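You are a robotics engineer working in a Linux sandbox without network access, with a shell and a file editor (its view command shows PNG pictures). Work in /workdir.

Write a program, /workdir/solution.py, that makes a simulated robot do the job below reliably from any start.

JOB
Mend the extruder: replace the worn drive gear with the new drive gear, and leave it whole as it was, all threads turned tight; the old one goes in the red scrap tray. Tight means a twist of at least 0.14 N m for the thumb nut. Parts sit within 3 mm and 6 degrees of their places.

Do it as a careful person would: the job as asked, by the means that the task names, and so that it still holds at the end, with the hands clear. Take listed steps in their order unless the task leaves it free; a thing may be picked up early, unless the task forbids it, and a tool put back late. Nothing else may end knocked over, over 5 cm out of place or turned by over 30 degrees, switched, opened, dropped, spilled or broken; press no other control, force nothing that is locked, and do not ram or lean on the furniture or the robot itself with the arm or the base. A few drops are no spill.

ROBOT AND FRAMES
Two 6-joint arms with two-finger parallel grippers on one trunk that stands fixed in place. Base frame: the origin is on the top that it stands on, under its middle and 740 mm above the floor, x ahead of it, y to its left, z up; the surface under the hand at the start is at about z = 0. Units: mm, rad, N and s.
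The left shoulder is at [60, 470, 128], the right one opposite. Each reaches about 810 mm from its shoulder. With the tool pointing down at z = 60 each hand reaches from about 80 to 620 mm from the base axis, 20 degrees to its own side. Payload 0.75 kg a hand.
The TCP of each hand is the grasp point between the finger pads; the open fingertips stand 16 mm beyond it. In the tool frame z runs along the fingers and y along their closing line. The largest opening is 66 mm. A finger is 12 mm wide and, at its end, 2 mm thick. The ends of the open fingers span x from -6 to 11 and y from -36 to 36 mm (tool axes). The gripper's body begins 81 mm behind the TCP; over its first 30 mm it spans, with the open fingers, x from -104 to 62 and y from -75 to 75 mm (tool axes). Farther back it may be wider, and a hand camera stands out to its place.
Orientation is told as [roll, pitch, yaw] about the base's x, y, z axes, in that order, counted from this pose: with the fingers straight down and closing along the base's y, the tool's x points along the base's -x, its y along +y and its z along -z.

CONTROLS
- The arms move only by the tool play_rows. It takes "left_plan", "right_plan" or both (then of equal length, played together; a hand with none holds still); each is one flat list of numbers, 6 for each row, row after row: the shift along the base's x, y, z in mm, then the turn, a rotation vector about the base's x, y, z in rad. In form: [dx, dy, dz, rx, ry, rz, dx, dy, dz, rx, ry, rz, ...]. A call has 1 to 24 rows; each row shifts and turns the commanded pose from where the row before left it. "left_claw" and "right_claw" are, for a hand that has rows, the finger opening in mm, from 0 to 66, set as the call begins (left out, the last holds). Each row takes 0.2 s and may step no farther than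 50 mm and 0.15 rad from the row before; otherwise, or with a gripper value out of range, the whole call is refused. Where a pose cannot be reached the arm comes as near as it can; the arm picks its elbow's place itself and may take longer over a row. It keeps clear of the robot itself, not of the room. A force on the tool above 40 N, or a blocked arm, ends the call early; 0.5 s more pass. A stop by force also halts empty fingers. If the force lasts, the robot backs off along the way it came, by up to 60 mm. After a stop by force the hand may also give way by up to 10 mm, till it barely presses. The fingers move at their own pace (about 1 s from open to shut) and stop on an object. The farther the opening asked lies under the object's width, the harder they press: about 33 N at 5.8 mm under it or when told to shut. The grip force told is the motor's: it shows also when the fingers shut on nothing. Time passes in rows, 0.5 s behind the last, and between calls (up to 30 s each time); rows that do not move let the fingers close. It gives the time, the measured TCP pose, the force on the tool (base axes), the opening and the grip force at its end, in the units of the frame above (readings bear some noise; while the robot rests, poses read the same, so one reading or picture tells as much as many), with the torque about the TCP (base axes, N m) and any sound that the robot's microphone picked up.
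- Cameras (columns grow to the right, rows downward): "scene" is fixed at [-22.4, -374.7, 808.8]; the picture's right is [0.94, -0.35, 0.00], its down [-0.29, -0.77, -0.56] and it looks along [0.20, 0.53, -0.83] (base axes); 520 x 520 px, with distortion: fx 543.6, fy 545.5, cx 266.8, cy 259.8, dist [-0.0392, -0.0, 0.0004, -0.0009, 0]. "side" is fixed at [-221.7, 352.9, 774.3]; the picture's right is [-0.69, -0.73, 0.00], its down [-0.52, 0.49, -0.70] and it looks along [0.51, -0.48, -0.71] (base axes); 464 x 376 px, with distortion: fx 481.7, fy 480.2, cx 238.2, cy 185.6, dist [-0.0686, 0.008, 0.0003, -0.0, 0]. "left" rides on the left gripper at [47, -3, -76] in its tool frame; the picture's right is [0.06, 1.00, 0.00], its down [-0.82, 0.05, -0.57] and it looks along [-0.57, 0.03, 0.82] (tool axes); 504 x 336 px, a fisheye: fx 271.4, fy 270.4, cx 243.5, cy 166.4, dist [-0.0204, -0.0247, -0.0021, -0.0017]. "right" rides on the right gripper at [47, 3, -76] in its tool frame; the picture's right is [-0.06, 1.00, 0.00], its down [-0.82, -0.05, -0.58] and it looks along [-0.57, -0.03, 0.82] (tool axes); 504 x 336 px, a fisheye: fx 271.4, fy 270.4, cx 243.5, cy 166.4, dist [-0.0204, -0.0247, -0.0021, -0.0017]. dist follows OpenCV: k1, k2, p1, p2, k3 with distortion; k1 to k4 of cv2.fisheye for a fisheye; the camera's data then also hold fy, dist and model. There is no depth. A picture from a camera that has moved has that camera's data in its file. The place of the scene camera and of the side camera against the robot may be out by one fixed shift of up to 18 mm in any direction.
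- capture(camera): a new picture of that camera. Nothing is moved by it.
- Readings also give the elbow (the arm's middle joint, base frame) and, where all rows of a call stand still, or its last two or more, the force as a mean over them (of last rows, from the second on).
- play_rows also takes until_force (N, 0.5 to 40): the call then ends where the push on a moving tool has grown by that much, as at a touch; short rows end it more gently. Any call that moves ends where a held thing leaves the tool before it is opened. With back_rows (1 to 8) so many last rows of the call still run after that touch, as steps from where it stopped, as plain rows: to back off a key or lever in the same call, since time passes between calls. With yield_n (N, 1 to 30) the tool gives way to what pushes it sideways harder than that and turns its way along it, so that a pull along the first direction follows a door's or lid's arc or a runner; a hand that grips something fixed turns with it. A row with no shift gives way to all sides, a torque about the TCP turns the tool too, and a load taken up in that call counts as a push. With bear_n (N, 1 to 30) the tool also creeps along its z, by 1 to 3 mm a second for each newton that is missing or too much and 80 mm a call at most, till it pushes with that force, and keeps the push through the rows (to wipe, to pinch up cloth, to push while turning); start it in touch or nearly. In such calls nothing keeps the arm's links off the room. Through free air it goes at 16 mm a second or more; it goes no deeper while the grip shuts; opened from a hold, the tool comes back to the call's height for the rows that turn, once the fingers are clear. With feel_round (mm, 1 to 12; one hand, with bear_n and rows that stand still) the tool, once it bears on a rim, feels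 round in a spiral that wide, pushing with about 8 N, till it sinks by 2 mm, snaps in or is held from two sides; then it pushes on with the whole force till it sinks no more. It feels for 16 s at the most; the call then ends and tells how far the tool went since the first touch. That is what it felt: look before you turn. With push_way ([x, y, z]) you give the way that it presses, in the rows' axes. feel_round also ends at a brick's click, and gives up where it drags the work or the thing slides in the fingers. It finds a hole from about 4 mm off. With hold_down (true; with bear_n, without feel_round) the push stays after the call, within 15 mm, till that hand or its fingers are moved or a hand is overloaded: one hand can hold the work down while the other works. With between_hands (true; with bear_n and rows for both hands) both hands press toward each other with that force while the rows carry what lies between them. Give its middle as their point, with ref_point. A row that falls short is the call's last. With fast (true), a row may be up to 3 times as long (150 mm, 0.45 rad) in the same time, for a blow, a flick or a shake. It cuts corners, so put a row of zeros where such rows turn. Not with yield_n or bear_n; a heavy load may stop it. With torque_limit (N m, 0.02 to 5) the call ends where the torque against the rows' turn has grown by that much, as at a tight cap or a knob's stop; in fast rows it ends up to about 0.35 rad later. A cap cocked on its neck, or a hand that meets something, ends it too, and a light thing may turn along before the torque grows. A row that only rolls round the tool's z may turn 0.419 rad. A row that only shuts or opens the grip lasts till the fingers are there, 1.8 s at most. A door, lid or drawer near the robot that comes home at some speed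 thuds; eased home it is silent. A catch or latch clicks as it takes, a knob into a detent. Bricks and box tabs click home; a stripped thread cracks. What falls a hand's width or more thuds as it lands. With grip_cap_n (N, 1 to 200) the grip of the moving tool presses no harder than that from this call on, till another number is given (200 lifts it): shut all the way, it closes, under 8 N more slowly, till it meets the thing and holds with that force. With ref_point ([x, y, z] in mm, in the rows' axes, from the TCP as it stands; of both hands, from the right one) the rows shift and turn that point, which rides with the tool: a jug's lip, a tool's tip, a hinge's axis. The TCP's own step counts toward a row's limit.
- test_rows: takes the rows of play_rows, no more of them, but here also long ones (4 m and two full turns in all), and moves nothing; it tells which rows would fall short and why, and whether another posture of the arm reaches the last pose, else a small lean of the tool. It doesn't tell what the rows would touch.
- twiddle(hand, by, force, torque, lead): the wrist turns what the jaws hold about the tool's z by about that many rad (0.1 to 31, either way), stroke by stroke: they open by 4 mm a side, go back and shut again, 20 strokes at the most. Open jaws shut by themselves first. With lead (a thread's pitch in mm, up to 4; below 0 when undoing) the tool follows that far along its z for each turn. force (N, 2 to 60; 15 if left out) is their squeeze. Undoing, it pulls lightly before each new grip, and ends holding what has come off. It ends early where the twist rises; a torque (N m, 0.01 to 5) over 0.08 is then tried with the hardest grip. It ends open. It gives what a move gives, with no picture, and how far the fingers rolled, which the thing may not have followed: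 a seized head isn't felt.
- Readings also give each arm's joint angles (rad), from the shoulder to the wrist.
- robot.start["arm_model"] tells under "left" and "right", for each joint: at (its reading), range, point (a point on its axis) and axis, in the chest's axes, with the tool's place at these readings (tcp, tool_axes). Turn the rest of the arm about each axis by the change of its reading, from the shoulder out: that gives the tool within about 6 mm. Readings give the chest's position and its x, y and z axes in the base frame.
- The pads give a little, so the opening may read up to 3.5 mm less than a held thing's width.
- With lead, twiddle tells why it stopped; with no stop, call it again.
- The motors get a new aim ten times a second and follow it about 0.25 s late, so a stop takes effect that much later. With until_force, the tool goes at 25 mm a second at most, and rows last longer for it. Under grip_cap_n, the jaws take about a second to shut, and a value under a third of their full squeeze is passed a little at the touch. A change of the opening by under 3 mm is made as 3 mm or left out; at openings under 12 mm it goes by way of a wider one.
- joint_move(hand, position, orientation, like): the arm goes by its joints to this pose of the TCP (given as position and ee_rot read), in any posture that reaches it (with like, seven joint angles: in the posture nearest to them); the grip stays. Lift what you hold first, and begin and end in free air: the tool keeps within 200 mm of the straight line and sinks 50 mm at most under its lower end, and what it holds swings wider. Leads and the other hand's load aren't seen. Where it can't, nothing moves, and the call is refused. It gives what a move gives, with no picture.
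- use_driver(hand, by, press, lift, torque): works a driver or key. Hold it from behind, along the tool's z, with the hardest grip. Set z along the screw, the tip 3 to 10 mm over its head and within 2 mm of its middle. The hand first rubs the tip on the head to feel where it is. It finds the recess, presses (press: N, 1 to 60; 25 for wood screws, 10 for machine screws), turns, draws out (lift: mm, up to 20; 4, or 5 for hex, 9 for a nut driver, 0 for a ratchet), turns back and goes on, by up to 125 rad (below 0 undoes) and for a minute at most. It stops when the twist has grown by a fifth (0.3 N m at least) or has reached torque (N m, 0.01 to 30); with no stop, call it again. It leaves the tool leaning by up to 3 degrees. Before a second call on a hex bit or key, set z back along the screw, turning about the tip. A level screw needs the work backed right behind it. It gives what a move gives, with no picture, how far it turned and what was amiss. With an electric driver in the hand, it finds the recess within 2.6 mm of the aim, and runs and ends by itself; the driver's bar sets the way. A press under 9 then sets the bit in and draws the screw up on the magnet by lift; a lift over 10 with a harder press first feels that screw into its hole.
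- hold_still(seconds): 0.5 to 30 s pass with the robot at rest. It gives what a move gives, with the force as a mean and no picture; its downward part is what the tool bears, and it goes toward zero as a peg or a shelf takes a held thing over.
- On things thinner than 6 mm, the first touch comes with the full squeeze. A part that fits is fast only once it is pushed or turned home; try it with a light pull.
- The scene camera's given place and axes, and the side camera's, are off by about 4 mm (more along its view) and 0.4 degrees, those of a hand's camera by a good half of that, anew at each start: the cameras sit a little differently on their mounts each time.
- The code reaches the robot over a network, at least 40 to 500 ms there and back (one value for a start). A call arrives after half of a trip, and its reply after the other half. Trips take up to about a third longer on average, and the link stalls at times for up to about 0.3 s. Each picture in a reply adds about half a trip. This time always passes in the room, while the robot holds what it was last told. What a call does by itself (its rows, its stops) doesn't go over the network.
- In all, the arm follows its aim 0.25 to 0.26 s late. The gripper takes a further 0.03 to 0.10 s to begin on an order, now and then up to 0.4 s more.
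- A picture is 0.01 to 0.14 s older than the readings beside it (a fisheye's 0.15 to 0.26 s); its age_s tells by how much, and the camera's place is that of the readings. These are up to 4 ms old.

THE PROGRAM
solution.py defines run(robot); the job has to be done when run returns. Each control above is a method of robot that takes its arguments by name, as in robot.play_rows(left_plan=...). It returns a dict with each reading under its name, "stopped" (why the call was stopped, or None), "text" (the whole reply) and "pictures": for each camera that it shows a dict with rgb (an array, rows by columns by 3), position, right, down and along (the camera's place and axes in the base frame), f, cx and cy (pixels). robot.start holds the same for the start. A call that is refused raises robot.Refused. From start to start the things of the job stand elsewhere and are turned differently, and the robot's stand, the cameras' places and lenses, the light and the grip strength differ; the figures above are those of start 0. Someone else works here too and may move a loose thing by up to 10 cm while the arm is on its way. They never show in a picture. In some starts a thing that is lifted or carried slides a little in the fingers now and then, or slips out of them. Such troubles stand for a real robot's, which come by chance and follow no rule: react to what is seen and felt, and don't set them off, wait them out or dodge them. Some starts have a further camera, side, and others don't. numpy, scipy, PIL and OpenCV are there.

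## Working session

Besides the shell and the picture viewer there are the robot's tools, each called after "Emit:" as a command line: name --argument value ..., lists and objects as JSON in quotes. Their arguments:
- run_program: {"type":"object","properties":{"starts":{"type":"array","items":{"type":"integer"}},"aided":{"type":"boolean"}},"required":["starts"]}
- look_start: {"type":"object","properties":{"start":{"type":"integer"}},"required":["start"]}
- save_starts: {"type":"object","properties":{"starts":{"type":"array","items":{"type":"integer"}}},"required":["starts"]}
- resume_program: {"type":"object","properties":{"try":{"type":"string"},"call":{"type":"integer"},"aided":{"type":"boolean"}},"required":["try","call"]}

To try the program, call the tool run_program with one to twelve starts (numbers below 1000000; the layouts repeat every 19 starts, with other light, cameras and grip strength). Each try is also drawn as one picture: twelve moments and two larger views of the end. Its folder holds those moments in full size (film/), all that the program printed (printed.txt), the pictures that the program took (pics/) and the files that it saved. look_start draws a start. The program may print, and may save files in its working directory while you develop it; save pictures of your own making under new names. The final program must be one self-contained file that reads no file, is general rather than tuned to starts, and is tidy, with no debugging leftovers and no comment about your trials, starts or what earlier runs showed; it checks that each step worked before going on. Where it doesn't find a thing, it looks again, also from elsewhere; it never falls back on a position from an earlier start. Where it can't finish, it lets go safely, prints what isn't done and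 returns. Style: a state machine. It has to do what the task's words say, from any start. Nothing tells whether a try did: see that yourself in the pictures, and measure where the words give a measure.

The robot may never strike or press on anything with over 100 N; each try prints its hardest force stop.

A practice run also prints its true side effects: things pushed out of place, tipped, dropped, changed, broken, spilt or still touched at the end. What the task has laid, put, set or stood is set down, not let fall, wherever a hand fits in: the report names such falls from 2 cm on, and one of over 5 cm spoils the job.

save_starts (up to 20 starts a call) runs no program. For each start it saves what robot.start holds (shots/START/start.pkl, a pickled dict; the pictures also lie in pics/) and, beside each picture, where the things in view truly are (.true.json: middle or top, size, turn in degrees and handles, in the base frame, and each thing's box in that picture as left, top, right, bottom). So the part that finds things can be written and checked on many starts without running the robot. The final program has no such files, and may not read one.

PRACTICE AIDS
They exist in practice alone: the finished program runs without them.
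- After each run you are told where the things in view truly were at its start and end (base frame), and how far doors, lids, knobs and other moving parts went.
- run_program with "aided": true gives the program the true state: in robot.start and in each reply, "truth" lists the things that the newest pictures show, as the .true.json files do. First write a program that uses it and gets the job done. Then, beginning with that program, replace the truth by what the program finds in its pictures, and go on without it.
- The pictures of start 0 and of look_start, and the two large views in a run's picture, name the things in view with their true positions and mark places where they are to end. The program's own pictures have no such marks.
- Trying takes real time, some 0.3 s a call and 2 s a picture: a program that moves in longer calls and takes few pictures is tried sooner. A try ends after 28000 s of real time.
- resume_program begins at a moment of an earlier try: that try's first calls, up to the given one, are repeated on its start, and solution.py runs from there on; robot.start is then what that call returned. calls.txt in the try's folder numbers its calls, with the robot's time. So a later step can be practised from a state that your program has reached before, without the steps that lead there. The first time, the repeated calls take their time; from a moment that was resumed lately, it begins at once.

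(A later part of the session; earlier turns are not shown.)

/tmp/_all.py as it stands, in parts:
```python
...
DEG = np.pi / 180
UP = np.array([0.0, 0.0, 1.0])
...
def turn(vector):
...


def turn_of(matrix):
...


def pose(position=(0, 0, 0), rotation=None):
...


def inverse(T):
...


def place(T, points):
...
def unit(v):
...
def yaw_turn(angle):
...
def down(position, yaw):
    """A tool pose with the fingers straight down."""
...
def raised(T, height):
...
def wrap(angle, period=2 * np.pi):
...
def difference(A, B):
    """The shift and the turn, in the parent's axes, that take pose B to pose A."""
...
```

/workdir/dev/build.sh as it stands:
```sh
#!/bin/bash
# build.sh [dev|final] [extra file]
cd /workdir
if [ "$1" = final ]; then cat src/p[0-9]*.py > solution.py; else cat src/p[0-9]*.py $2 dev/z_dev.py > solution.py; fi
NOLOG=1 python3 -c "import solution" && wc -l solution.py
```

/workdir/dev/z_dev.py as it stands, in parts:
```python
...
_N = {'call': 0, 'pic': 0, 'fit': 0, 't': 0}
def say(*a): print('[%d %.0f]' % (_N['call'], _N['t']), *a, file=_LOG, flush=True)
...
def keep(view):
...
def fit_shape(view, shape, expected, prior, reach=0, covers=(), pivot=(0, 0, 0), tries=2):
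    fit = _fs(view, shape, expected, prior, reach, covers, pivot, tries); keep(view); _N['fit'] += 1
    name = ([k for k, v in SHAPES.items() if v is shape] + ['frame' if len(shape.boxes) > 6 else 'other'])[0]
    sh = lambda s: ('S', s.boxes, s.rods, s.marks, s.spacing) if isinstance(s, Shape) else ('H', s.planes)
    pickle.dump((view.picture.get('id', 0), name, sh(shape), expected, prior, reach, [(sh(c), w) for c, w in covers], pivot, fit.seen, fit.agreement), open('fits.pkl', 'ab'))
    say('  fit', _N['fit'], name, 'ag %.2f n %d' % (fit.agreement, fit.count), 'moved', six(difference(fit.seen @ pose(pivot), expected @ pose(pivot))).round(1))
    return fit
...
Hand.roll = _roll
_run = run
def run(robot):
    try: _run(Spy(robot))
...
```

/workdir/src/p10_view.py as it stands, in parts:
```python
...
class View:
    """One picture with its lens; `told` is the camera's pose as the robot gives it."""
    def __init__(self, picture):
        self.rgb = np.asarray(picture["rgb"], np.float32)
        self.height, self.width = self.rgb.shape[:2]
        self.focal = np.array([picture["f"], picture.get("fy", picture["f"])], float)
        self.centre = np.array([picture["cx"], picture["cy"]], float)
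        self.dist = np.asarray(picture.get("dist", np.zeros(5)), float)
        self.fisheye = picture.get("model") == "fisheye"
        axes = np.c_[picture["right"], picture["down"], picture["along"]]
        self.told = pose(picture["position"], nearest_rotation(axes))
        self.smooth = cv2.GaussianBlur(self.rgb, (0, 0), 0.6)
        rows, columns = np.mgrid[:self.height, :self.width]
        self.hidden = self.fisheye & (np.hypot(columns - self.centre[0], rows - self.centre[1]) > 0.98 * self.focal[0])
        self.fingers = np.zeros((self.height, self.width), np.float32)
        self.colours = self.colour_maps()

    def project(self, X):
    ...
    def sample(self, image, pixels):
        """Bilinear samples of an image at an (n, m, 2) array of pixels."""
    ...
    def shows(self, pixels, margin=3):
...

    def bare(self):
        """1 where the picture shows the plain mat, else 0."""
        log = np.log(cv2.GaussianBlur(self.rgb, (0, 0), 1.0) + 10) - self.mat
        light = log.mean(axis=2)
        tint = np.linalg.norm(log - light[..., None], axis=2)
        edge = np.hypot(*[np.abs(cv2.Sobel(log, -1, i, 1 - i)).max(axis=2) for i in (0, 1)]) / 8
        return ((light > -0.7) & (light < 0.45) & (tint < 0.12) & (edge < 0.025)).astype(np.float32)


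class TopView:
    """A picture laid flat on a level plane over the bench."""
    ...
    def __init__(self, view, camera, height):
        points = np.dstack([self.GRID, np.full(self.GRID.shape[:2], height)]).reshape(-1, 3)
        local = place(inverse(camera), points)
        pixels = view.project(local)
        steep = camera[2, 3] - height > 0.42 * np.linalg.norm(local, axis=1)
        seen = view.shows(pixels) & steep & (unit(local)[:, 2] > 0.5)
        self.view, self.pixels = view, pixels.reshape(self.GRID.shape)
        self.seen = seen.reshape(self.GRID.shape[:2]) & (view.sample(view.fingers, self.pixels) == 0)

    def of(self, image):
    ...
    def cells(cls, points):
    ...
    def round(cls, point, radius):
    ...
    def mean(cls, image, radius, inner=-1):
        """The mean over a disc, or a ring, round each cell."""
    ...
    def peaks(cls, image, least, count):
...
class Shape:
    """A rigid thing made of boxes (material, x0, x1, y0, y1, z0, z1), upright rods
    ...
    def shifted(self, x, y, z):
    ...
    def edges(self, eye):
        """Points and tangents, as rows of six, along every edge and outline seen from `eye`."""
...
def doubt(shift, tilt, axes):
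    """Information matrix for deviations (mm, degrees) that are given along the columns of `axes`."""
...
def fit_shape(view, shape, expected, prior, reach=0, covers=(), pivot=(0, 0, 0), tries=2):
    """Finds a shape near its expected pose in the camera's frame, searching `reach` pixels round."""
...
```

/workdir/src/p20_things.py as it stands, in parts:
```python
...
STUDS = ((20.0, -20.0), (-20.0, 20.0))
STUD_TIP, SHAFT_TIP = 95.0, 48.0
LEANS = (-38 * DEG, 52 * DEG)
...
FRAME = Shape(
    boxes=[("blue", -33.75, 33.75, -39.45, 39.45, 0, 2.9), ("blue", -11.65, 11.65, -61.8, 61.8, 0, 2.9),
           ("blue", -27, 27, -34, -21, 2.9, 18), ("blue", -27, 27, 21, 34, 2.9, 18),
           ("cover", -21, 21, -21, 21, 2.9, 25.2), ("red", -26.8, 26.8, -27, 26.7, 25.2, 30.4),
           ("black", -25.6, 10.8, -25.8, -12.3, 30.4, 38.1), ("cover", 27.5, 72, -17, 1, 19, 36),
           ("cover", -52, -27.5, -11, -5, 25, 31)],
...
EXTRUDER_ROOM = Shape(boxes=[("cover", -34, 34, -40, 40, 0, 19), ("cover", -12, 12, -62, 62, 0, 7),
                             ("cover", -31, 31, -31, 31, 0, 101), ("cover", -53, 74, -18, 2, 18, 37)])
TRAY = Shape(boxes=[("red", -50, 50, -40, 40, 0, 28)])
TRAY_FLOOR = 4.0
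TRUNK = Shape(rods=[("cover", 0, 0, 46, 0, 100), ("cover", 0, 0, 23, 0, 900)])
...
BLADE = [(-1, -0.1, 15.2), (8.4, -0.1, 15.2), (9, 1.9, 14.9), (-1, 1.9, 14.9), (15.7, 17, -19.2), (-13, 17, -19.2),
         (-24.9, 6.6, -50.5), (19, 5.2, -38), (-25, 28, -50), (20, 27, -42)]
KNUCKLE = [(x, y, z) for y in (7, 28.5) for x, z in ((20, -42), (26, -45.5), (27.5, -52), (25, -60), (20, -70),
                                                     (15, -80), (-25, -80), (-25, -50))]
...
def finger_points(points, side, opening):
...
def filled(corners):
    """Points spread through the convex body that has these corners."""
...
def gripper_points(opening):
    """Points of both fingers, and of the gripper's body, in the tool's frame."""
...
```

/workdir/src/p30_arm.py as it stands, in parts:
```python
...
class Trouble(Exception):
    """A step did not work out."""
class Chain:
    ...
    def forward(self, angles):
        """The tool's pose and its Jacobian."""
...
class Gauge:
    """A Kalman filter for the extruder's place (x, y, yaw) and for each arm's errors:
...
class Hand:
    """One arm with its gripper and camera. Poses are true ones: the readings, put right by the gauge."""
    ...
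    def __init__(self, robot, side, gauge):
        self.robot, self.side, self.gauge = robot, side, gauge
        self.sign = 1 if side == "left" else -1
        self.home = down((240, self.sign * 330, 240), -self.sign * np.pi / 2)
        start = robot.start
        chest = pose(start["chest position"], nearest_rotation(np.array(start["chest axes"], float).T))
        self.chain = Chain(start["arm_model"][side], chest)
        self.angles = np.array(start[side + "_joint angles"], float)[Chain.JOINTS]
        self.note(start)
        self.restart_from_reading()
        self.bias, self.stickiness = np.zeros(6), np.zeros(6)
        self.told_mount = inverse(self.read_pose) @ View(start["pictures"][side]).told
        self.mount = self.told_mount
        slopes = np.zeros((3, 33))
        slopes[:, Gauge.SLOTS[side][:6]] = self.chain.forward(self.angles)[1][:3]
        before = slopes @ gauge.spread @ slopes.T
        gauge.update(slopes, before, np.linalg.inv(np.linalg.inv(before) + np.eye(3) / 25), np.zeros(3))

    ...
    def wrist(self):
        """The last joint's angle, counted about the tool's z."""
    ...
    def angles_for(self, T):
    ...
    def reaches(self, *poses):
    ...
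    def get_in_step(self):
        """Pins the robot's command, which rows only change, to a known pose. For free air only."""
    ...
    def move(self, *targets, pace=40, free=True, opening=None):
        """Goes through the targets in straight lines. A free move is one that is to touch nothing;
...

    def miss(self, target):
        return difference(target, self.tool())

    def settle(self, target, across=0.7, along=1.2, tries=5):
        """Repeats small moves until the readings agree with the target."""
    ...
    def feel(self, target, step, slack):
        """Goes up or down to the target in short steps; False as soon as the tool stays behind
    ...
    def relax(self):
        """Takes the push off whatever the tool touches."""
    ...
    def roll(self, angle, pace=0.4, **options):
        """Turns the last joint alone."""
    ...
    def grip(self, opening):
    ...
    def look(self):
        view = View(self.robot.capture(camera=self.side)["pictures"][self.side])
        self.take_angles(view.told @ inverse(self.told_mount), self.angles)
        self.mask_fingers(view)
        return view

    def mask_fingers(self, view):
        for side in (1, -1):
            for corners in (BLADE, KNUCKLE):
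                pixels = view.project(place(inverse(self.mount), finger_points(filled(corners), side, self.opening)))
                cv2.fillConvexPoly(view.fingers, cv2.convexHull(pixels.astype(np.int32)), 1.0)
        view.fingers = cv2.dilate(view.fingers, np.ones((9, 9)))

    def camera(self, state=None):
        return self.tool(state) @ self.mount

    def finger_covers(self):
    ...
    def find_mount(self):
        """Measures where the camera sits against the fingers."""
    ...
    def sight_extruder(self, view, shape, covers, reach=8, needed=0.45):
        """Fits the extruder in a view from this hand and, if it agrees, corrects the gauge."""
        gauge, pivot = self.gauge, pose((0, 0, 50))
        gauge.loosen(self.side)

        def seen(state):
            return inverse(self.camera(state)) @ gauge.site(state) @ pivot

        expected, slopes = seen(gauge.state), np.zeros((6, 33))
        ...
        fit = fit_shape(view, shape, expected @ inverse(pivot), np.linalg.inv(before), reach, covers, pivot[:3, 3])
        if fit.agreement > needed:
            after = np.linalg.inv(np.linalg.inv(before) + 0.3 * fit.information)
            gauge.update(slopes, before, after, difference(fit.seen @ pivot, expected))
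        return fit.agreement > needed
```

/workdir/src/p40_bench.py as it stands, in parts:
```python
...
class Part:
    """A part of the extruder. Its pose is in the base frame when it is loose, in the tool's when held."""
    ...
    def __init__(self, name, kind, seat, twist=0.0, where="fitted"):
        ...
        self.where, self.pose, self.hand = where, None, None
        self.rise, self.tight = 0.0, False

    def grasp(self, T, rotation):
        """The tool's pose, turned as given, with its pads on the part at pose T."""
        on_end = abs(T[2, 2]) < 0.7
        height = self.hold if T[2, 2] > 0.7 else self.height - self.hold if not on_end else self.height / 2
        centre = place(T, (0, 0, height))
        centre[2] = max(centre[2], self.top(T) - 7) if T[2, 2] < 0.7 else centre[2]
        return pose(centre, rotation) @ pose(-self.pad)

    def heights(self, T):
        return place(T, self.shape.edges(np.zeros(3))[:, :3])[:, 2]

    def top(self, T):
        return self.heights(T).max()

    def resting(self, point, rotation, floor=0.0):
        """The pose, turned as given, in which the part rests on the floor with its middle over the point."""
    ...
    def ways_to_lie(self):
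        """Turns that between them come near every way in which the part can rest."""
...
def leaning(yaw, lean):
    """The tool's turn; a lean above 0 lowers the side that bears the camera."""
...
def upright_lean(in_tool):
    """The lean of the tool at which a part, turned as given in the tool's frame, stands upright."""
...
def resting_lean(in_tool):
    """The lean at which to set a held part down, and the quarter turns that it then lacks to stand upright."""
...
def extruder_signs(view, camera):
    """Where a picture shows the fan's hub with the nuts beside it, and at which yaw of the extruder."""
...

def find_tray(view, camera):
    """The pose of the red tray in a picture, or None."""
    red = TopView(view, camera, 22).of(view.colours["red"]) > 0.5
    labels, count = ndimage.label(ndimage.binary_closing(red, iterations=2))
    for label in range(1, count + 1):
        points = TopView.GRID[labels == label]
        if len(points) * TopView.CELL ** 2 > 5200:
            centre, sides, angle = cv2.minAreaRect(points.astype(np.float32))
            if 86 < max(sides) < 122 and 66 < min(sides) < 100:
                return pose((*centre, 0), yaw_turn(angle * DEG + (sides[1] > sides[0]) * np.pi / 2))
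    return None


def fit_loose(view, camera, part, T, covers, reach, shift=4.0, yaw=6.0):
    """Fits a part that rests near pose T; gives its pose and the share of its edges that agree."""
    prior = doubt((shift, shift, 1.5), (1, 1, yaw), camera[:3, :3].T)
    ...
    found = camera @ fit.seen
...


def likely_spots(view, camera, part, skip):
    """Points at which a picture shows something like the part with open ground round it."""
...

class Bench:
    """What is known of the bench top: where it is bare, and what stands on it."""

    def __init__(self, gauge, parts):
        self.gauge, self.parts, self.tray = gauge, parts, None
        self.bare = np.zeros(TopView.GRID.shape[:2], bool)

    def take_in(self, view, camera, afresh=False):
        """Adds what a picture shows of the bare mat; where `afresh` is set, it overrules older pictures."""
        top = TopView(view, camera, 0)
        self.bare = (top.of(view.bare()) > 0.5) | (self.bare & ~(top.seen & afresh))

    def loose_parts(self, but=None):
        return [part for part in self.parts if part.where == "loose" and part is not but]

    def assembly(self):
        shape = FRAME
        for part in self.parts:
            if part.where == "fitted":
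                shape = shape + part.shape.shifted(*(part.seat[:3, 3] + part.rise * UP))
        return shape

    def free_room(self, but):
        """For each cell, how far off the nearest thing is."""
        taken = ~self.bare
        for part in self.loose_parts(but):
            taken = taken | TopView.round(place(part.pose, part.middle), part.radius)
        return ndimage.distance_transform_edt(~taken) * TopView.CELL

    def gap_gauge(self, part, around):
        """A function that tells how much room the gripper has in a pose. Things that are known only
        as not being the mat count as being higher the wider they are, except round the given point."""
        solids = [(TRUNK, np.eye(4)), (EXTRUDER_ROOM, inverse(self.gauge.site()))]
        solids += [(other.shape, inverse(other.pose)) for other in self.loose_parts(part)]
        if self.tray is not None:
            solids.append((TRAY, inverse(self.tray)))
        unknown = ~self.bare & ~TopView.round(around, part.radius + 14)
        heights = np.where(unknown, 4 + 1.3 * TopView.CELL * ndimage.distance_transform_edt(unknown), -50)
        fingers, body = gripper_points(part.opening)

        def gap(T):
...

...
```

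View /tmp/v.png

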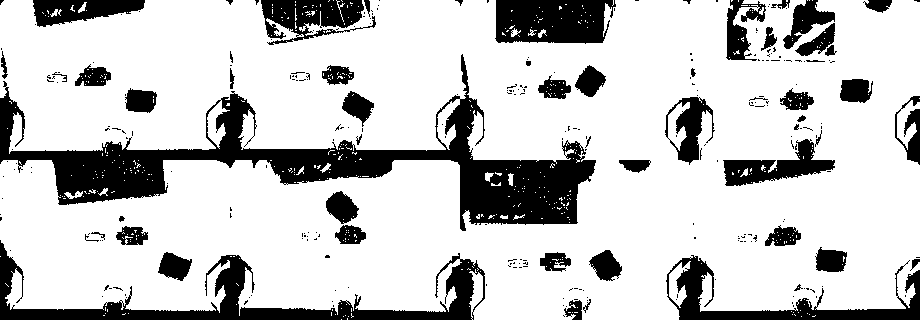

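```bash
cd /workdir; python3 - <<'E'
p='src/p10_view.py'; s=open(p).read()
s=s.replace("self.fingers = np.zeros((self.height, self.width), np.float32)","self.masked = np.zeros((self.height, self.width), np.float32)")
s=s.replace("view.sample(view.fingers, self.pixels)","view.sample(view.masked, self.pixels)")
s=s.replace('''    def bare(self):''','''    def mask(self, points, margin):
        """Keeps the convex outline of these points, in the camera's frame, out of top views."""
        outline = cv2.convexHull(self.project(points).astype(np.int32))
        cv2.fillConvexPoly(self.masked, outline, 1.0)
        cv2.polylines(self.masked, [outline], True, 1.0, 2 * margin + 1)

    def bare(self):''')
s=s.replace('''        steep = camera[2, 3] - height > 0.42 * np.linalg.norm(local, axis=1)
        seen = view.shows(pixels) & steep & (unit(local)[:, 2] > 0.5)
        self.view, self.pixels = view, pixels.reshape(self.GRID.shape)
        self.seen = seen.reshape(self.GRID.shape[:2]) & (view.sample(view.masked, self.pixels) == 0)
''','''        inside = (view.shows(pixels) & (unit(local)[:, 2] > 0.5)).reshape(self.GRID.shape[:2])
        self.view, self.pixels = view, pixels.reshape(self.GRID.shape)
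        self.steepness = ((camera[2, 3] - height) / np.linalg.norm(local, axis=1)).reshape(inside.shape)
        self.seen = inside & (self.steepness > 0.42) & (view.sample(view.masked, self.pixels) == 0)
''')
open(p,'w').write(s)
p='src/p30_arm.py'; s=open(p).read()
a=s.index("        self.mask_fingers(view)"); b=s.index("    def camera(self")
s=s[:a]+'''        for side in (1, -1):
            for corners in (BLADE, KNUCKLE):
                view.mask(place(inverse(self.mount), finger_points(filled(corners), side, self.opening)), 4)
        return view

'''+s[b:]
s=s.replace("self.home = down((240, self.sign * 330, 240), -self.sign * np.pi / 2)","self.yaw = -self.sign * np.pi / 2\n        self.home = down((230, self.sign * 330, 230), self.yaw)")
s=s.replace('''    def miss(self, target):''','''    def awkwardness(self, T):
        """How far, in rad, a pose is turned from the hand's usual yaw."""
        return abs(wrap(np.arctan2(-T[0, 1], T[1, 1]) - self.yaw))

    def miss(self, target):''')
s=s.replace('''        if fit.agreement > needed:
            after''','''        if fit.agreement > needed:
            after''').replace('''difference(fit.seen @ pivot, expected))
        return fit.agreement > needed''','''difference(fit.seen @ pivot, expected))
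        return fit.agreement if fit.agreement > needed else 0.0''')
open(p,'w').write(s)
p='src/p20_things.py'; s=open(p).read()
s=s.replace('''TRAY = Shape(boxes=[("red", -50, 50, -40, 40, 0, 28)])''','''TRAY = Shape(boxes=[("red", -50, 50, y - 3, y + 3, 0, 28) for y in (-37, 37)]
             + [("red", x - 3, x + 3, -40, 40, 0, 28) for x in (-47, 47)])''')
open(p,'w').write(s)
p='src/p40_bench.py'; s=open(p).read()
a=s.index("def find_tray"); b=s.index("def fit_loose")
s=s[:a]+'''def find_tray(view, camera):
    """The pose of the red tray in a picture, or None."""
    top = TopView(view, camera, 22)
    red = top.of(view.colours["red"]) > 0.5
    labels, count = ndimage.label(ndimage.binary_closing(red, iterations=2) | (~top.seen & (TopView.mean(red, 16) > 0.05)))
    for label in range(1, count + 1):
        points = TopView.GRID[(labels == label) & red]
        if len(points) * TopView.CELL ** 2 > 4500:
            centre, sides, angle = cv2.minAreaRect(points.astype(np.float32))
            if 88 < max(sides) < 118 and 68 < min(sides) < 96:
                return pose((*centre, 0), yaw_turn(angle * DEG + (sides[1] > sides[0]) * np.pi / 2))
    return None


'''+s[b:]
a=s.index("class Bench:")
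s=s[:a]+'''class Bench:
    """What is known of the bench top: where it is bare, and what stands on it."""

    def __init__(self, gauge, parts):
        self.gauge, self.parts, self.tray = gauge, parts, None
        self.bare_votes, self.votes = np.zeros((2,) + TopView.GRID.shape[:2])

    def mask_extruder(self, view, camera):
        seen = inverse(camera) @ self.gauge.site()
        for limits in EXTRUDER_ROOM.box_array:
            view.mask(place(seen, filled([(x, y, z) for x in limits[0] for y in limits[1] for z in limits[2]])), 2)

    def take_in(self, view, camera):
        """Adds what a picture shows of the bare mat; steep and recent views count most."""
        self.mask_extruder(view, camera)
        top = TopView(view, camera, 0)
        weight = top.seen * top.steepness ** 6
        self.bare_votes += weight * (top.of(view.bare()) - 0.5 * self.bare_votes)
        self.votes += weight * (1 - 0.5 * self.votes)

    def bare(self):
        return self.bare_votes > 0.62 * self.votes

    def loose_parts(self, but=None):
        return [part for part in self.parts if part.where in ("loose", "scrapped") and part is not but]

    def over_tray(self, points, margin=0.0):
        if self.tray is None:
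            return np.zeros(np.shape(points)[:-1], bool)
        local = (np.asarray(points)[..., :2] - self.tray[:2, 3]) @ self.tray[:2, :2]
        return np.all(np.abs(local) < np.array([50, 40]) + margin, axis=-1)

    def floor(self, point):
        return TRAY_FLOOR if self.over_tray(point) else 0.0

    def assembly(self, but=None):
        shape = FRAME
        for part in self.parts:
            if part.where == "fitted" and part is not but:
                shape = shape + part.shape.shifted(*(part.seat[:3, 3] + part.rise * UP))
        return shape

    def free_room(self):
        """For each cell, how far off the nearest thing is."""
        taken = ~self.bare() | self.over_tray(TopView.GRID, 5) | TopView.round(np.zeros(2), 90)
        for part in self.loose_parts():
            taken = taken | TopView.round(part.centre(), part.radius)
        return ndimage.distance_transform_edt(~taken) * TopView.CELL

    def gap_gauge(self, part):
        """A function that tells how much room the gripper, opened for the part, has in a pose.
        Things that are known only as not being the mat count as being higher the wider they are."""
        site = self.gauge.site()
        solids = [(TRUNK, np.eye(4)), (EXTRUDER_ROOM, inverse(site))]
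        solids += [(other.shape, inverse(other.pose)) for other in self.loose_parts(part)]
        solids += [(TRAY, inverse(self.tray))] if self.tray is not None else []
        known = self.over_tray(TopView.GRID, 20) | TopView.round(site[:2, 3], 80) | TopView.round(np.zeros(2), 90)
        for other in self.loose_parts():
            known = known | TopView.round(other.centre(), other.radius + 14)
        unknown = ~self.bare() & ~known
        heights = np.where(unknown, 2 + 1.3 * TopView.CELL * ndimage.distance_transform_edt(unknown), -50)
        fingers, body = gripper_points(part.opening)

        def gap(T):
            gaps = []
            for points, spare in ((place(T, fingers), 0), (place(T, body), 4)):
                gaps += [shape.distance(place(back, points)) - spare for shape, back in solids]
                gaps.append((points[:, 2] - heights[TopView.cells(points)]).min() - spare + 5)
            return min(gaps)

        return gap

    def spot(self, view, camera, covers, part):
        """Seeks a loose part anywhere in a picture; gives its pose and how well that agrees."""
        self.mask_extruder(view, camera)
        skip = [(other.centre(), other.radius + 3) for other in self.loose_parts(part)]
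        found = [(None, 0.0)]
        for point in likely_spots(view, camera, part, skip + [(point, 12) for point in part.not_at]):
            found += [fit_loose(view, camera, part, part.resting(point, rotation, self.floor(point)), covers, 5, yaw=12)
                      for rotation in part.ways_to_lie()]
        return max(found, key=lambda fit: fit[1])
'''
s=s.replace('''        self.rise, self.tight = 0.0, False
''','''        self.rise, self.tight, self.not_at = 0.0, False, []

    def centre(self):
        return place(self.pose, self.middle)

    def take(self, hand, T):
        """Notes that the hand has gripped the part at pose T; the pads square it up between them."""
        local = inverse(hand.tool()) @ T
        middle, rotation, closing = place(local, self.middle) * (1, 0, 1), local[:3, :3], np.array([0, 1.0, 0])
        if self.square:
            face = max(np.r_[rotation.T[:2], -rotation.T[:2]], key=lambda normal: normal[1])
            rotation = turn(np.cross(face, closing)) @ rotation
        else:
            axis = unit(rotation[:, 2] * (1, 0, 1))
            rotation = np.c_[closing, np.cross(axis, closing), axis]
        self.where, self.hand, self.pose = "held", hand, pose(middle, rotation) @ pose(-self.middle)

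    def is_between(self, hand):
        return self.width - 4.5 < hand.opening < self.width + 2

    def closing_yaws(self):
        """The yaws of the tool at which the fingers can close on the loose part."""
        if not self.square and abs(self.pose[2, 2]) > 0.7:
            return np.arange(0, 2 * np.pi, 15 * DEG)
        faces = self.pose[:3, :2].T if self.square else [np.cross(UP, self.pose[:3, 2])]
        return [np.arctan2(face[1], face[0]) + side * np.pi / 2 for face in faces if abs(face[2]) < 0.5 for side in (1, -1)]
''')
a=s.index("    def grasp(self, T"); b=s.index("    def heights(self")
s=s[:a]+'''    def grasp(self, T, rotation):
        """The tool's pose, turned as given, with its pads on the part at pose T."""
        centre, heights = place(T, self.middle), self.heights(T)
        if T[2, 2] > 0.7:
            centre[2] = heights.min() + self.hold
        else:
            centre[2] = max(centre[2] + 1, heights.max() - 12)
        tool = pose(centre, rotation) @ pose(-self.pad)
        return raised(tool, max(0.0, heights.min() + 2.2 - place(tool, BLADE)[:, 2].min()))

'''+s[b:]
s=s.replace('''    def top(self, T):
        return self.heights(T).max()

''','')
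open(p,'w').write(s)
E
cat > src/p50_job.py <<'E'


# ---------------------------------------------------------------- the job

class Job:
    """The state machine. Each state is a method that does one step, checks it and gives the next state."""

    TRAVEL_HEIGHT = 138.0
    PITCH = 0.8
    MOST_TROUBLES = 14

    def __init__(self, robot):
        self.robot, self.gauge = robot, Gauge()
        self.hands = [Hand(robot, side, self.gauge) for side in ("left", "right")]
        self.worker, self.busy = None, None
        self.worn = Part("worn gear", "worn", (0, 0, 31), twist=28 * DEG)
        self.gear = Part("new gear", "gear", (0, 0, 31), twist=28 * DEG, where="lost")
        self.stack = ([Part("heat sink", "sink", (0, 0, 52))]
                      + [Part("spacer", "spacer", (x, y, 64)) for x, y in STUDS]
                      + [Part("fan", "fan", (0, 0, 75))]
                      + [Part("thumb nut", "nut", (x, y, 86)) for x, y in STUDS])
        self.bench = Bench(self.gauge, [self.worn, self.gear] + self.stack)
        self.plan = ([("take off", part) for part in reversed(self.stack)] + [("scrap", self.worn)]
                     + [("fit", part) for part in [self.gear] + self.stack])
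        self.part, self.troubles, self.surveyed = None, [], False

    def run(self):
        state = self.prepare
        while state is not None:
            try:
                state = state()
            except (Trouble, self.robot.Refused) as trouble:
                self.troubles.append(str(trouble))
                state = self.recover if len(self.troubles) < self.MOST_TROUBLES else self.give_up

    # -- states that get to know the bench

    def prepare(self):
        for hand in self.hands:
            hand.get_in_step()
            for x in (0, -40, 30):
                hand.move(pose((x, 0, 0)) @ hand.home, opening=66)
                if hand.find_mount():
                    break
            else:
                raise Trouble("the %s camera does not show its fingers" % hand.side)
        return self.locate

    def locate(self):
        """Finds the extruder, and picks the arm that is to work on it."""
        total, best, yaws = np.zeros((3,) + TopView.GRID.shape[:2])
        for x, y in ((0, 0), (-60, 120), (30, 200)):
            views = [View(self.robot.capture(camera=name)["pictures"][name])
                     for name in ("scene", "side") if name in self.robot.start["pictures"]]
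            for hand in self.hands:
                self.travel(hand, pose((x, -hand.sign * y, 0)) @ hand.home)
                views.append(hand.look())
            for view in views:
                score, yaw = (ndimage.maximum_filter(image, 1) for image in extruder_signs(view, view.told))
                total += ndimage.maximum_filter(score, 17) ** 2
                yaws, best = np.where(score > best, yaw, yaws), np.maximum(best, score)
            for point in TopView.peaks(cv2.GaussianBlur(total, (0, 0), 4), 0.02, 2):
                near = best * TopView.round(point, 25)
                self.gauge.state[:3] = np.r_[point, yaws.flat[near.argmax()]]
                worker = min(self.hands, key=lambda hand: np.linalg.norm(hand.chain.shoulder[:2] - point))
                if self.confirm_site(worker):
                    self.worker = worker
                    return self.survey
        raise Trouble("the extruder is not to be seen")

    def survey(self):
        """Maps the bench, and looks out for the tray and the new gear."""
        helper = next(hand for hand in self.hands if hand is not self.worker)
        best = 0.6
        for hand in (self.worker, helper):
            if hand is helper and not self.calibrate(helper):
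                raise Trouble("the %s camera does not make out the extruder" % helper.side)
            for view in self.sweep(hand, 210):
                self.note_tray(hand, view)
                found, agreement = self.bench.spot(view, hand.camera(), hand.finger_covers(), self.gear)
                if agreement > best:
                    best, self.gear.pose, self.gear.where = agreement, found, "loose"
        self.surveyed = True
        return self.choose

    def choose(self):
        """Picks the step that brings the plan's first open item forward."""
        while self.plan and self.is_done(*self.plan[0]):
            self.plan.pop(0)
        if not self.plan:
            return self.finish
        goal, part = self.plan[0]
        self.part = part
        if part.where == "lost":
            return self.search
        if part.where == "fitted":
            return self.screw_on if goal == "fit" else self.unscrew if part.kind == "nut" else self.lift_off
        if goal == "scrap" and self.bench.tray is None and part.where == "loose":
            return self.search_tray
        if part.where == "loose":
            return self.pick_up
        if goal == "scrap" and self.tray_place(part.hand) is not None:
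            return self.scrap
        if goal == "fit" and part.hand is self.worker and self.is_held_well(part):
            return self.fit
        return self.set_down

    def search(self):
        """Looks for a part that is not where it was thought to be: first near there, then all over."""
        part = self.part
        for hand, view in self.search_views(part.centre() if part.pose is not None else None):
            found, agreement = self.bench.spot(view, hand.camera(), hand.finger_covers(), part)
            if agreement > 0.62:
                part.pose, part.where = found, "loose"
                return self.choose
        part.not_at = []
        raise Trouble("the %s is not to be seen" % part.name)

    def search_tray(self):
        for hand, view in self.search_views(None):
            if self.note_tray(hand, view):
                return self.choose
        raise Trouble("the scrap tray is not to be seen")

    # -- states that move parts

    def unscrew(self):
        hand, nut = self.worker, self.part
        low, high = self.reach_for_nut(nut)
        for _ in range(30):
            self.grip_nut(nut, high)
            hand.roll(low - hand.wrist())
            nut.rise = min(nut.rise + self.PITCH * (high - low) / (2 * np.pi), 6.0)
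            before = hand.tool()
            if hand.feel(raised(before, 9), 3, 4.5):
                return self.draw_off(self.seat_of(nut, nut.rise), before)
            hand.move(before, free=False)
            hand.relax()
            hand.grip(nut.opening)
        raise Trouble("a thumb nut does not come off")

    def lift_off(self):
        hand, part = self.worker, self.part
        opening = part.width + 9 if part.on_shaft else part.opening
        rotation = self.handy_seat(part, inverse(part.grasp(np.eye(4), leaning(-np.pi / 2, 0))), True)[:3, :3]

        def grasp():
            return part.grasp(self.seat_of(part), self.gauge.site()[:3, :3] @ rotation @ leaning(-np.pi / 2, 0))

        self.travel(hand, raised(grasp(), self.TRAVEL_HEIGHT - 10 - grasp()[2, 3]), opening)
        self.sight(hand)
        hand.move(raised(grasp(), 16), pace=8)
        self.sight(hand)
        hand.settle(raised(grasp(), 14), across=1.0, along=3)
        if not hand.feel(grasp(), 5, 4):
            raise Trouble("the fingers do not get down beside the " + part.name)
        hand.settle(grasp())
        self.grip_on(hand, part)
        return self.draw_off(self.seat_of(part), hand.tool())

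    def pick_up(self):
        part = self.part
        hand, rotation = self.best_grasp(part)
        self.travel(hand, part.grasp(part.pose, rotation) @ pose((0, 0, -100)), part.opening)
        for back in (40, 12, None):
            before = part.pose
            if not self.find_again(hand, part):
                return self.choose
            spin = turn_of(part.pose[:3, :3] @ before[:3, :3].T)
            rotation = turn(spin) @ rotation
            if back is not None:
                hand.move(part.grasp(part.pose, rotation) @ pose((0, 0, -back)), pace=back / 3)
        grasp = part.grasp(part.pose, rotation)
        hand.settle(grasp @ pose((0, 0, -9)), across=1.0, along=3)
        hand.move(grasp, pace=3, free=False)
        if np.linalg.norm(hand.miss(grasp)[:3]) > 4:
            raise Trouble("the fingers do not get down beside the " + part.name)
        hand.settle(grasp, across=1.0, along=1.0, tries=2)
        self.grip_on(hand, part)
        part.take(hand, part.pose)
        hand.move(raised(hand.tool(), 25), pace=6, free=False)
        self.check_hold(part)
        return self.choose

    def set_down(self):
        part = self.part
        hand = part.hand
        target = self.parking_place(part)
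        self.travel(hand, raised(target, 100))
        self.bench.take_in(self.look_past(hand, part), hand.camera())
        if self.bench.free_room()[TopView.cells(place(target @ part.pose, part.middle))] < part.radius + 4:
            return self.set_down
        self.let_down(part, target, 0.0)
        return self.choose

    def scrap(self):
        part = self.part
        hand = part.hand
        for _ in range(4):
            target = self.tray_place(hand)
            if target is None:
                return self.choose
            self.travel(hand, raised(target, 115))
            before = self.bench.tray
            if not any(self.note_tray(hand, view, True) for view in self.glances(hand)):
                self.bench.tray = None
                return self.choose
            if np.linalg.norm(self.bench.tray[:2, 3] - before[:2, 3]) < 12:
                break
        self.let_down(part, self.tray_place(hand), TRAY_FLOOR)
        if self.find_again(hand, part) and self.bench.over_tray(part.centre(), -8):
            part.where = "scrapped"
        return self.choose

    def fit(self):
        """Threads the held part on its post or posts and guides it down to its seat."""
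        hand, part = self.worker, self.part
        seat = self.handy_seat(part, part.pose, not part.square)
        tip = part.post_tip - seat[2, 3]

        def over_seat(height, aside=(0, 0)):
            return self.gauge.site() @ pose((*aside, height)) @ seat @ inverse(part.pose)

        def height():
            return (hand.tool() @ part.pose)[2, 3] - seat[2, 3]

        self.travel(hand, over_seat(STUD_TIP + 16 - seat[2, 3]))
        self.sight(hand, part)
        if part.on_shaft:
            hand.settle(over_seat(STUD_TIP + 10 - seat[2, 3]), across=1.5, along=4)
            hand.move(over_seat(tip + 14), pace=8)
            self.sight(hand, part)
        for aside in ((0, 0), (0, 0), (0.8, 0), (-0.8, 0), (0, 0.8), (0, -0.8)):
            hand.move(over_seat(tip + 4, aside), pace=4)
            self.sight(hand, part)
            if not self.is_held_well(part):
                return self.choose
            hand.settle(over_seat(tip + 3, aside), across=0.5)
            hand.feel(over_seat(tip - 8, aside), 2.2, 4)
            if height() < tip - 2.5:
                break
            hand.move(over_seat(tip + 8), pace=4, free=False)
        else:
            raise Trouble("the %s does not go on" % part.name)
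        if part.kind == "nut":
            part.where, part.rise, part.tight = "fitted", height(), False
            return self.screw_on
        hand.feel(over_seat(-5), 3, 3.5)
        if height() > 2.2:
            raise Trouble("the %s does not go all the way down" % part.name)
        hand.relax()
        hand.grip(part.width + 9 if part.on_shaft else part.opening)
        part.where = "fitted"
        hand.move(raised(hand.tool(), 30), pace=6, free=False)
        if not self.is_seated(part):
            raise Trouble("the %s does not sit in its place" % part.name)
        return self.choose

    def screw_on(self):
        hand, nut = self.worker, self.part
        held = nut.is_between(hand)
        low, high = self.stroke_range(nut) if held else self.reach_for_nut(nut)
        for stroke in range(30):
            if held and stroke == 0:
                hand.relax()
                hand.roll(low - hand.wrist())
            else:
                self.grip_nut(nut, low)
            hand.move(raised(hand.tool(), -2), free=False)
            start = hand.wrist()
            hand.roll(high - start, pace=0.3, torque_limit=0.15)
            nut.rise = max(0.0, nut.rise - self.PITCH * (hand.wrist() - start) / (2 * np.pi))
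            if hand.stopped:
                nut.tight = True
            hand.relax()
            hand.grip(nut.opening)
            if nut.tight:
                hand.move(raised(hand.tool(), 30), pace=6, free=False)
                hand.get_in_step()
                return self.choose
        raise Trouble("a thumb nut does not get tight")

    # -- states that end a step or the job

    def recover(self):
        """Lets go of what is fixed, gets into free air, and finds out what the hands still hold."""
        for hand in self.hands:
            part = next((part for part in self.bench.parts if part.where == "held" and part.hand is hand), None)
            hand.relax()
            if part is not None and not part.is_between(hand):
                part.where, part.pose = "lost", hand.tool() @ part.pose
            if (part is None or part.where == "lost") and self.part is not None and hand is self.busy:
                hand.grip(min(66.0, self.part.width + 9))
            height = self.TRAVEL_HEIGHT - hand.tool()[2, 3]
            if height > 0:
                hand.move(raised(hand.tool(), height), pace=6, free=False)
            hand.get_in_step()
        if self.worker is None:
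            return self.prepare
        if not self.surveyed:
            return self.survey
        return self.choose

    def finish(self):
        for hand in self.hands:
            self.travel(hand, hand.home)
        print("The new gear is fitted, the extruder is whole and tight, and the worn gear lies in the tray.")

    def give_up(self):
        print("Not done: %s. Last trouble: %s." % (
            ", ".join("%s the %s" % (goal, part.name) for goal, part in self.plan), self.troubles[-1]))

    # -- checks

    @staticmethod
    def is_done(goal, part):
        if goal == "fit":
            return part.where == "fitted" and (part.tight or part.kind != "nut")
        return part.where == ("scrapped" if goal == "scrap" else "loose")

    @staticmethod
    def is_held_well(part):
        """Whether the part stands upright enough in the fingers, and far enough out of them, to be fitted."""
        tips_over_foot = place(inverse(part.pose), BLADE[:2])[:, 2].min()
        return abs(upright_lean(part.pose)) < 7 * DEG and tips_over_foot > part.hold - 6.2

    def check_hold(self, part, view=None):
        """Measures how the part lies in the fingers."""
        hand = part.hand
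        if not part.is_between(hand):
            raise Trouble("the %s has slipped out of the fingers" % part.name)
        view, to_camera, covers = view or hand.look(), inverse(hand.mount), hand.finger_covers()
        axes, expected = to_camera[:3, :3], to_camera @ part.pose
        fit = fit_shape(view, part.shape, expected, doubt((1, 0.4, 0.6), (0.4, 1, 0.4), axes), 0, covers, part.middle)
        if fit.agreement < 0.7:
            slid = fit_shape(view, part.shape, expected, doubt((4, 0.5, 4), (0.5, 10, 0.5), axes), 14, covers, part.middle)
            fit = slid if slid.agreement > fit.agreement + 0.12 else fit
        if fit.agreement > 0.35:
            part.pose = hand.mount @ fit.seen

    def sight(self, hand, held=None):
        """Looks at the extruder to put the gauge right, and at the part in the fingers."""
        view, covers = hand.look(), hand.finger_covers()
        if held is not None:
            self.check_hold(held, view)
            covers.append((held.shape, inverse(hand.mount) @ held.pose))
        shape = self.bench.assembly()
        if not (hand.sight_extruder(view, shape, covers) or hand.sight_extruder(view, shape, covers, 25)):
            raise Trouble("the extruder cannot be made out")
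        return view

    def is_seated(self, part):
        hand = self.worker
        view, camera = self.sight(hand), hand.camera()
        covers = hand.finger_covers() + [(self.bench.assembly(part), inverse(camera) @ self.gauge.site())]
        seat = self.seat_of(part)
        prior = doubt((1, 1, 2), (1, 1, 2), camera[:3, :3].T)
        fit = fit_shape(view, part.shape, inverse(camera) @ seat, prior, 0, covers, part.middle)
        return fit.agreement > 0.4 and np.linalg.norm((camera @ fit.seen)[:3, 3] - seat[:3, 3]) < 2.8

    def find_again(self, hand, part):
        """Looks at a loose part. True if it lies about as thought; else its record is put right."""
        view, camera, covers = hand.look(), hand.camera(), hand.finger_covers()
        found, agreement = fit_loose(view, camera, part, part.pose, covers, 16)
        if agreement < 0.75:
            other, better = self.bench.spot(view, camera, covers, part)
            if better > max(agreement + 0.1, 0.6):
                part.pose = other
                return False
        if agreement < 0.45:
            part.where = "lost"
            part.not_at.append(part.centre())
            return False
        part.pose = found
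        return True

    def note_tray(self, hand, view, anyway=False):
        found = find_tray(view, hand.camera())
        if found is not None:
            distance = np.linalg.norm(hand.camera()[:3, 3] - found[:3, 3])
            if anyway or self.bench.tray is None or distance < self.bench.tray_seen_from:
                self.bench.tray, self.bench.tray_seen_from = found, distance
        return found is not None

    # -- ways of looking

    def viewpoint(self, hand):
        x, y = self.gauge.state[:2]
        return down((np.clip(x, 170, 260), y + hand.sign * 110, 200), hand.yaw)

    def calibrate(self, hand, reach=45):
        """Lets a hand whose errors are not yet known find the extruder, from afar and then from nearer."""
        self.travel(hand, self.viewpoint(hand))
        shape = self.bench.assembly()
        if not hand.sight_extruder(hand.look(), shape, hand.finger_covers(), reach, 0.55):
            return False
        self.travel(hand, pose((0, -hand.sign * 50, -30)) @ self.viewpoint(hand))
        return hand.sight_extruder(hand.look(), shape, hand.finger_covers(), 20, 0.55)

    def confirm_site(self, hand):
        """Checks the guess at the extruder's place, and tells its front from its back."""
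        if not self.calibrate(hand):
            return False
        view, shape, agreements = hand.look(), self.bench.assembly(), []
        for yaw in (0, np.pi):
            seen = inverse(hand.camera()) @ self.gauge.site() @ pose(rotation=yaw_turn(yaw))
            agreements.append(fit_shape(view, shape, seen, doubt(1, 0.5, np.eye(3)), 0, hand.finger_covers()).agreement)
        self.gauge.state[2] += np.pi * (agreements[1] > agreements[0] + 0.03)
        return True

    def sweep(self, hand, x):
        for y in (20, 125, 230, 335):
            target = down((x, hand.sign * y, 200), hand.yaw)
            if hand.reaches(target):
                self.travel(hand, target)
                view = hand.look()
                self.bench.take_in(view, hand.camera())
                yield view

    def glances(self, hand):
        """Views from where the hand is, and from a little to the sides."""
        start = hand.tool()
        yield hand.look()
        for step in ((25, 0, -20), (-25, 0, -20)):
            if hand.reaches(start @ pose(step)):
                hand.move(start @ pose(step))
                yield hand.look()

    def search_views(self, near):
        hands = sorted(self.hands, key=lambda hand: hand is not self.busy)
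        if near is not None:
            hand = hands[0]
            for aside, yaw in ((0, 0), (70, 0), (0, 0.7), (0, -0.7)):
                target = down((np.clip(near[0], 165, 290), near[1] + hand.sign * aside, 170), hand.yaw + yaw)
                if hand.reaches(target):
                    self.travel(hand, target, 66)
                    yield hand, hand.look()
        for x in (210, 290, 150):
            for hand in hands:
                self.travel(hand, hand.home, 66)
                for view in self.sweep(hand, x):
                    yield hand, view

    def look_past(self, hand, part):
        view = hand.look()
        self.check_hold(part, view)
        view.mask(place(inverse(hand.mount) @ part.pose, part.shape.edges(np.zeros(3))[:, :3]), 6)
        return view

    # -- choices of poses

    def seat_of(self, part, rise=0.0):
        return raised(self.gauge.site() @ part.seat, rise)

    def handy_seat(self, part, in_tool, any_way):
        """The part's seat, or that turned half round if the worker reaches it better so."""
        options = [part.seat, part.seat @ pose(rotation=yaw_turn(np.pi))]
        tools = [self.gauge.site() @ seat @ inverse(in_tool) for seat in options]
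        turned = [self.worker.awkwardness(tool) for tool in tools]
        return options[int(turned[0] > (turned[1] if any_way else 2.0))]

    def best_grasp(self, part):
        """The hand and the tool's turn that take a loose part with the most room and the fewest regrasps."""
        gap, options = self.bench.gap_gauge(part), []
        lacking = int(round(np.arccos(np.clip(part.pose[2, 2], -1, 1)) / (np.pi / 2)))
        for lean in (0, -22 * DEG, 22 * DEG) if lacking == 0 else LEANS:
            for yaw in part.closing_yaws():
                rotation = leaning(yaw, lean)
                if lacking and resting_lean(rotation.T @ part.pose[:3, :3])[1] >= lacking:
                    continue
                grasp = part.grasp(part.pose, rotation)
                room = min(gap(grasp @ pose((0, 0, -back))) for back in (0, 50, 100))
                for hand in self.hands:
                    cost = (4 * max(0, 8 - room) + 2 * hand.awkwardness(grasp) + 9 * (lean != 0) + 2 * (lean > 0)
                            + 9 * (not self.can_finish(hand, part)))
                    options += [(cost, hand, grasp)] if room > 0.5 else []
        for _, hand, grasp in sorted(options, key=lambda option: option[0]):
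            above = grasp @ pose((0, 0, -100))
            if hand.reaches(grasp, above, raised(above, self.TRAVEL_HEIGHT - above[2, 3])):
                return hand, grasp[:3, :3]
        raise Trouble("there is no way to grasp the " + part.name)

    def can_finish(self, hand, part):
        if part is not self.worn:
            return hand is self.worker
        return hand.reaches(down((*self.bench.tray[:2, 3], 145), hand.yaw))

    def parking_place(self, part):
        """The tool's pose that sets the held part on a free spot, within reach of the hand that is to go on with it."""
        hand = part.hand
        taker = min(self.hands, key=lambda other: (part.kind == "worn" and self.bench.tray is not None
                                                   and not self.can_finish(other, part), other is not self.worker))
        lean, room, gap = resting_lean(part.pose)[0], self.bench.free_room(), self.bench.gap_gauge(part)
        wanted = np.array([200, hand.sign * 210 * (taker is hand)])
        spots = TopView.GRID[::6, ::6].reshape(-1, 2)
        spots = spots[(spots[:, 0] > 100) & (spots[:, 0] < 330) & (np.abs(spots[:, 1]) < 335)]
        spots = spots[np.argsort(np.linalg.norm(spots - wanted, axis=1))]
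        for spare, least_gap in ((30, 10), (16, 6), (8, 3)):
            for spot in spots[room[TopView.cells(spots)] > part.radius + spare]:
                if not taker.reaches(down((*spot, self.TRAVEL_HEIGHT), taker.yaw)):
                    continue
                for yaw in (0, 0.8, -0.8, 1.6, -1.6) if abs(lean) > 10 * DEG else (0,):
                    target = self.standing(part, spot, leaning(hand.yaw + yaw, lean), 0.0)
                    if gap(target) > least_gap and hand.reaches(target, raised(target, 125)):
                        return target
        raise Trouble("there is no free spot for the " + part.name)

    @staticmethod
    def standing(part, spot, rotation, floor):
        """The tool's pose, turned as given, at which the held part touches the floor at the spot."""
        return part.resting(spot, rotation @ part.pose[:3, :3], floor) @ inverse(part.pose)

    def tray_place(self, hand):
        """The tool's pose that stands the worn gear in the tray, or None if this hand cannot."""
        tray, part = self.bench.tray, self.worn
        if tray is None:
            return None
        gap, lean = self.bench.gap_gauge(part), resting_lean(part.pose)[0]
        targets = [self.standing(part, tray[:2, 3], leaning(hand.yaw + yaw, lean), TRAY_FLOOR)
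                   for yaw in np.arange(-5, 6) * 0.35]
        for target in sorted(targets, key=lambda T: hand.awkwardness(T) - min(gap(T), 14) / 3):
            if gap(target) > 5 and hand.reaches(target, raised(target, 120)):
                return target
        return None

    def stroke_range(self, nut):
        """The widest span of the wrist's angle over a nut in which the gripper keeps clear of the trunk."""
        hand = self.worker
        middle = nut.grasp(self.seat_of(nut), leaning(hand.yaw, 0))
        own, body = hand.angles_for(middle)[5] * hand.chain.spin, gripper_points(nut.opening)[1]
        angles = np.linspace(-hand.ROLL_LIMIT, hand.ROLL_LIMIT, 56)
        clear = [TRUNK.distance(place(middle @ pose(rotation=yaw_turn(angle - own)), body)) > 10 for angle in angles]
        labels, count = ndimage.label(clear)
        if count == 0:
            raise Trouble("there is no room to turn a thumb nut")
        span = angles[labels == 1 + np.bincount(labels)[1:].argmax()]
        return span[0], span[-1]

    # -- motions

    def travel(self, hand, target, opening=None):
        """Goes up, across and down to the target. The other hand makes way first."""
        if self.busy not in (None, hand):
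            self.travel(self.busy, self.busy.home)
        self.busy = hand
        start = hand.tool()
        way = difference(target, start)
        stops = []
        if np.hypot(*way[:2]) > 12 or np.linalg.norm(way[3:]) > 0.3:
            stops = [raised(T, max(0.0, self.TRAVEL_HEIGHT - T[2, 3])) for T in (start, target)]
            near_trunk = [T for T in stops if np.hypot(*T[:2, 3]) < 160]
            if np.linalg.norm(way[3:]) > 0.3:
                stops[1:1] = [pose(np.r_[unit(T[:2, 3]) * 175, T[2, 3]], T[:3, :3]) for T in near_trunk]
            stops = [T for T in stops if min(np.linalg.norm(difference(T, end)[:3]) for end in (start, target)) > 2]
        hand.move(*stops, target, pace=30, opening=opening)
        if np.linalg.norm(hand.miss(target)[:3]) > 20:
            raise Trouble("the %s arm did not get where it was sent" % hand.side)

    def grip_on(self, hand, part):
        hand.grip(0)
        if not part.is_between(hand):
            raise Trouble("the fingers did not close on the " + part.name)

    def draw_off(self, T, tool):
        """Draws the part, which lay at pose T when the tool was at `tool`, up off its post."""
        hand, part = self.worker, self.part
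        part.take(hand, hand.tool() @ inverse(tool) @ T)
        part.rise = 0.0
        if not hand.feel(raised(tool, part.post_tip + 6 - T[2, 3]), 6, 9):
            part.where = "fitted"
            raise Trouble("the %s sticks" % part.name)
        hand.move(raised(tool, self.TRAVEL_HEIGHT - tool[2, 3]), pace=8)
        self.check_hold(part)
        return self.choose

    def let_down(self, part, target, floor):
        """Lowers the held part until it stands on the floor, lets go, and backs off."""
        hand, spot = part.hand, place(target @ part.pose, part.middle)
        hand.move(raised(target, 14), pace=15)
        self.check_hold(part)
        target = self.standing(part, spot, target[:3, :3], floor)
        hand.move(raised(target, 5), pace=4, free=False)
        if hand.feel(raised(target, -9), 1.5, 1.8):
            raise Trouble("the %s finds no footing" % part.name)
        if hand.miss(target)[2] < -6:
            self.bench.bare_votes[TopView.round(spot, part.radius)] = 0
            raise Trouble("something is in the way of the " + part.name)
        hand.relax()
        T = hand.tool() @ part.pose
        hand.grip(part.opening)
        upward = max(np.r_[T[:3, :3].T, -T[:3, :3].T], key=lambda axis: axis[2])
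        level = turn(np.cross(upward, UP)) @ T[:3, :3]
        part.where, part.pose = "loose", part.resting(place(T, part.middle), level, part.heights(T).min())
        hand.move(raised(hand.tool(), 35), pace=8, free=False)

    def reach_for_nut(self, nut):
        """Brings the open fingers round a nut on its stud; gives the span in which the wrist may turn."""
        hand = self.worker
        low, high = self.stroke_range(nut)

        def grasp():
            return nut.grasp(self.seat_of(nut, nut.rise), leaning(hand.yaw, 0))

        self.travel(hand, raised(grasp(), 28), nut.opening)
        self.sight(hand)
        hand.move(raised(grasp(), 5), pace=6)
        return low, high

    def grip_nut(self, nut, angle):
        """Turns the open fingers back to the wrist's angle, centres them on the stud and grips the nut."""
        hand = self.worker
        hand.roll(angle - hand.wrist())
        self.sight(hand)
        rotation = hand.tool()[:3, :3]
        hand.settle(nut.grasp(self.seat_of(nut, nut.rise), turn(np.cross(rotation[:, 2], -UP)) @ rotation), 1.0, tries=3)
        self.grip_on(hand, nut)


def run(robot):
    Job(robot).run()
E
python3 - <<'E'
p='/workdir/src/p40_bench.py'; s=open(p).read()
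s=s.replace("self.gauge, self.parts, self.tray = gauge, parts, None\n","self.gauge, self.parts = gauge, parts\n        self.tray, self.tray_seen_from = None, np.inf\n")
open(p,'w').write(s)
p='/workdir/src/p50_job.py'; s=open(p).read()
s=s.replace("score, yaw = (ndimage.maximum_filter(image, 1) for image in extruder_signs(view, view.told))","score, yaw = extruder_signs(view, view.told)")
open(p,'w').write(s)
p='/workdir/dev/z_dev.py'; s=open(p).read()
s=s.replace("_run = run\n",'''def _state(name):
    f = getattr(Job, name)
    def g(s, *a):
        p = s.part
        say('STATE', name, p and (p.name, p.where))
        try: return f(s, *a)
        except Exception as e:
            say('TROUBLE', name, type(e).__name__, e); print('T@%d %s: %s' % (_N['call'], name, str(e)[:70])); raise
    g.__name__ = name; setattr(Job, name, g)
for _n in 'prepare locate survey search search_tray unscrew lift_off pick_up set_down scrap fit screw_on recover finish give_up'.split():
    if hasattr(Job, _n): _state(_n)
_ch = Job.check_hold
def _check(s, p, *a):
    _ch(s, p, *a); say('  hold', p.name, p.centre().round(1), 'lean %.1f' % (upright_lean(p.pose) / DEG))
Job.check_hold = _check
_fl = fit_loose
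def fit_loose(view, camera, part, T, covers, reach, **k):
    _N['quiet'] = reach <= 5
    r = _fl(view, camera, part, T, covers, reach, **k); _N['quiet'] = False; return r
_sp = Bench.spot
def _spot(s, view, camera, covers, part):
    r = _sp(s, view, camera, covers, part); keep(view)
    say('  spot', part.name, 'view', view.picture.get('id'), None if r[0] is None else (place(r[0], part.middle).round(1), r[0][:3, 2].round(2)), '%.2f' % r[1]); return r
Bench.spot = _spot
_run = run
''')
s=s.replace("; keep(view); _N['fit'] += 1\n","\n    if _N.get('quiet'): return fit\n    keep(view); _N['fit'] += 1\n")
open(p,'w').write(s)
E
dev/build.sh dev
```

```text
1802 solution.py
```

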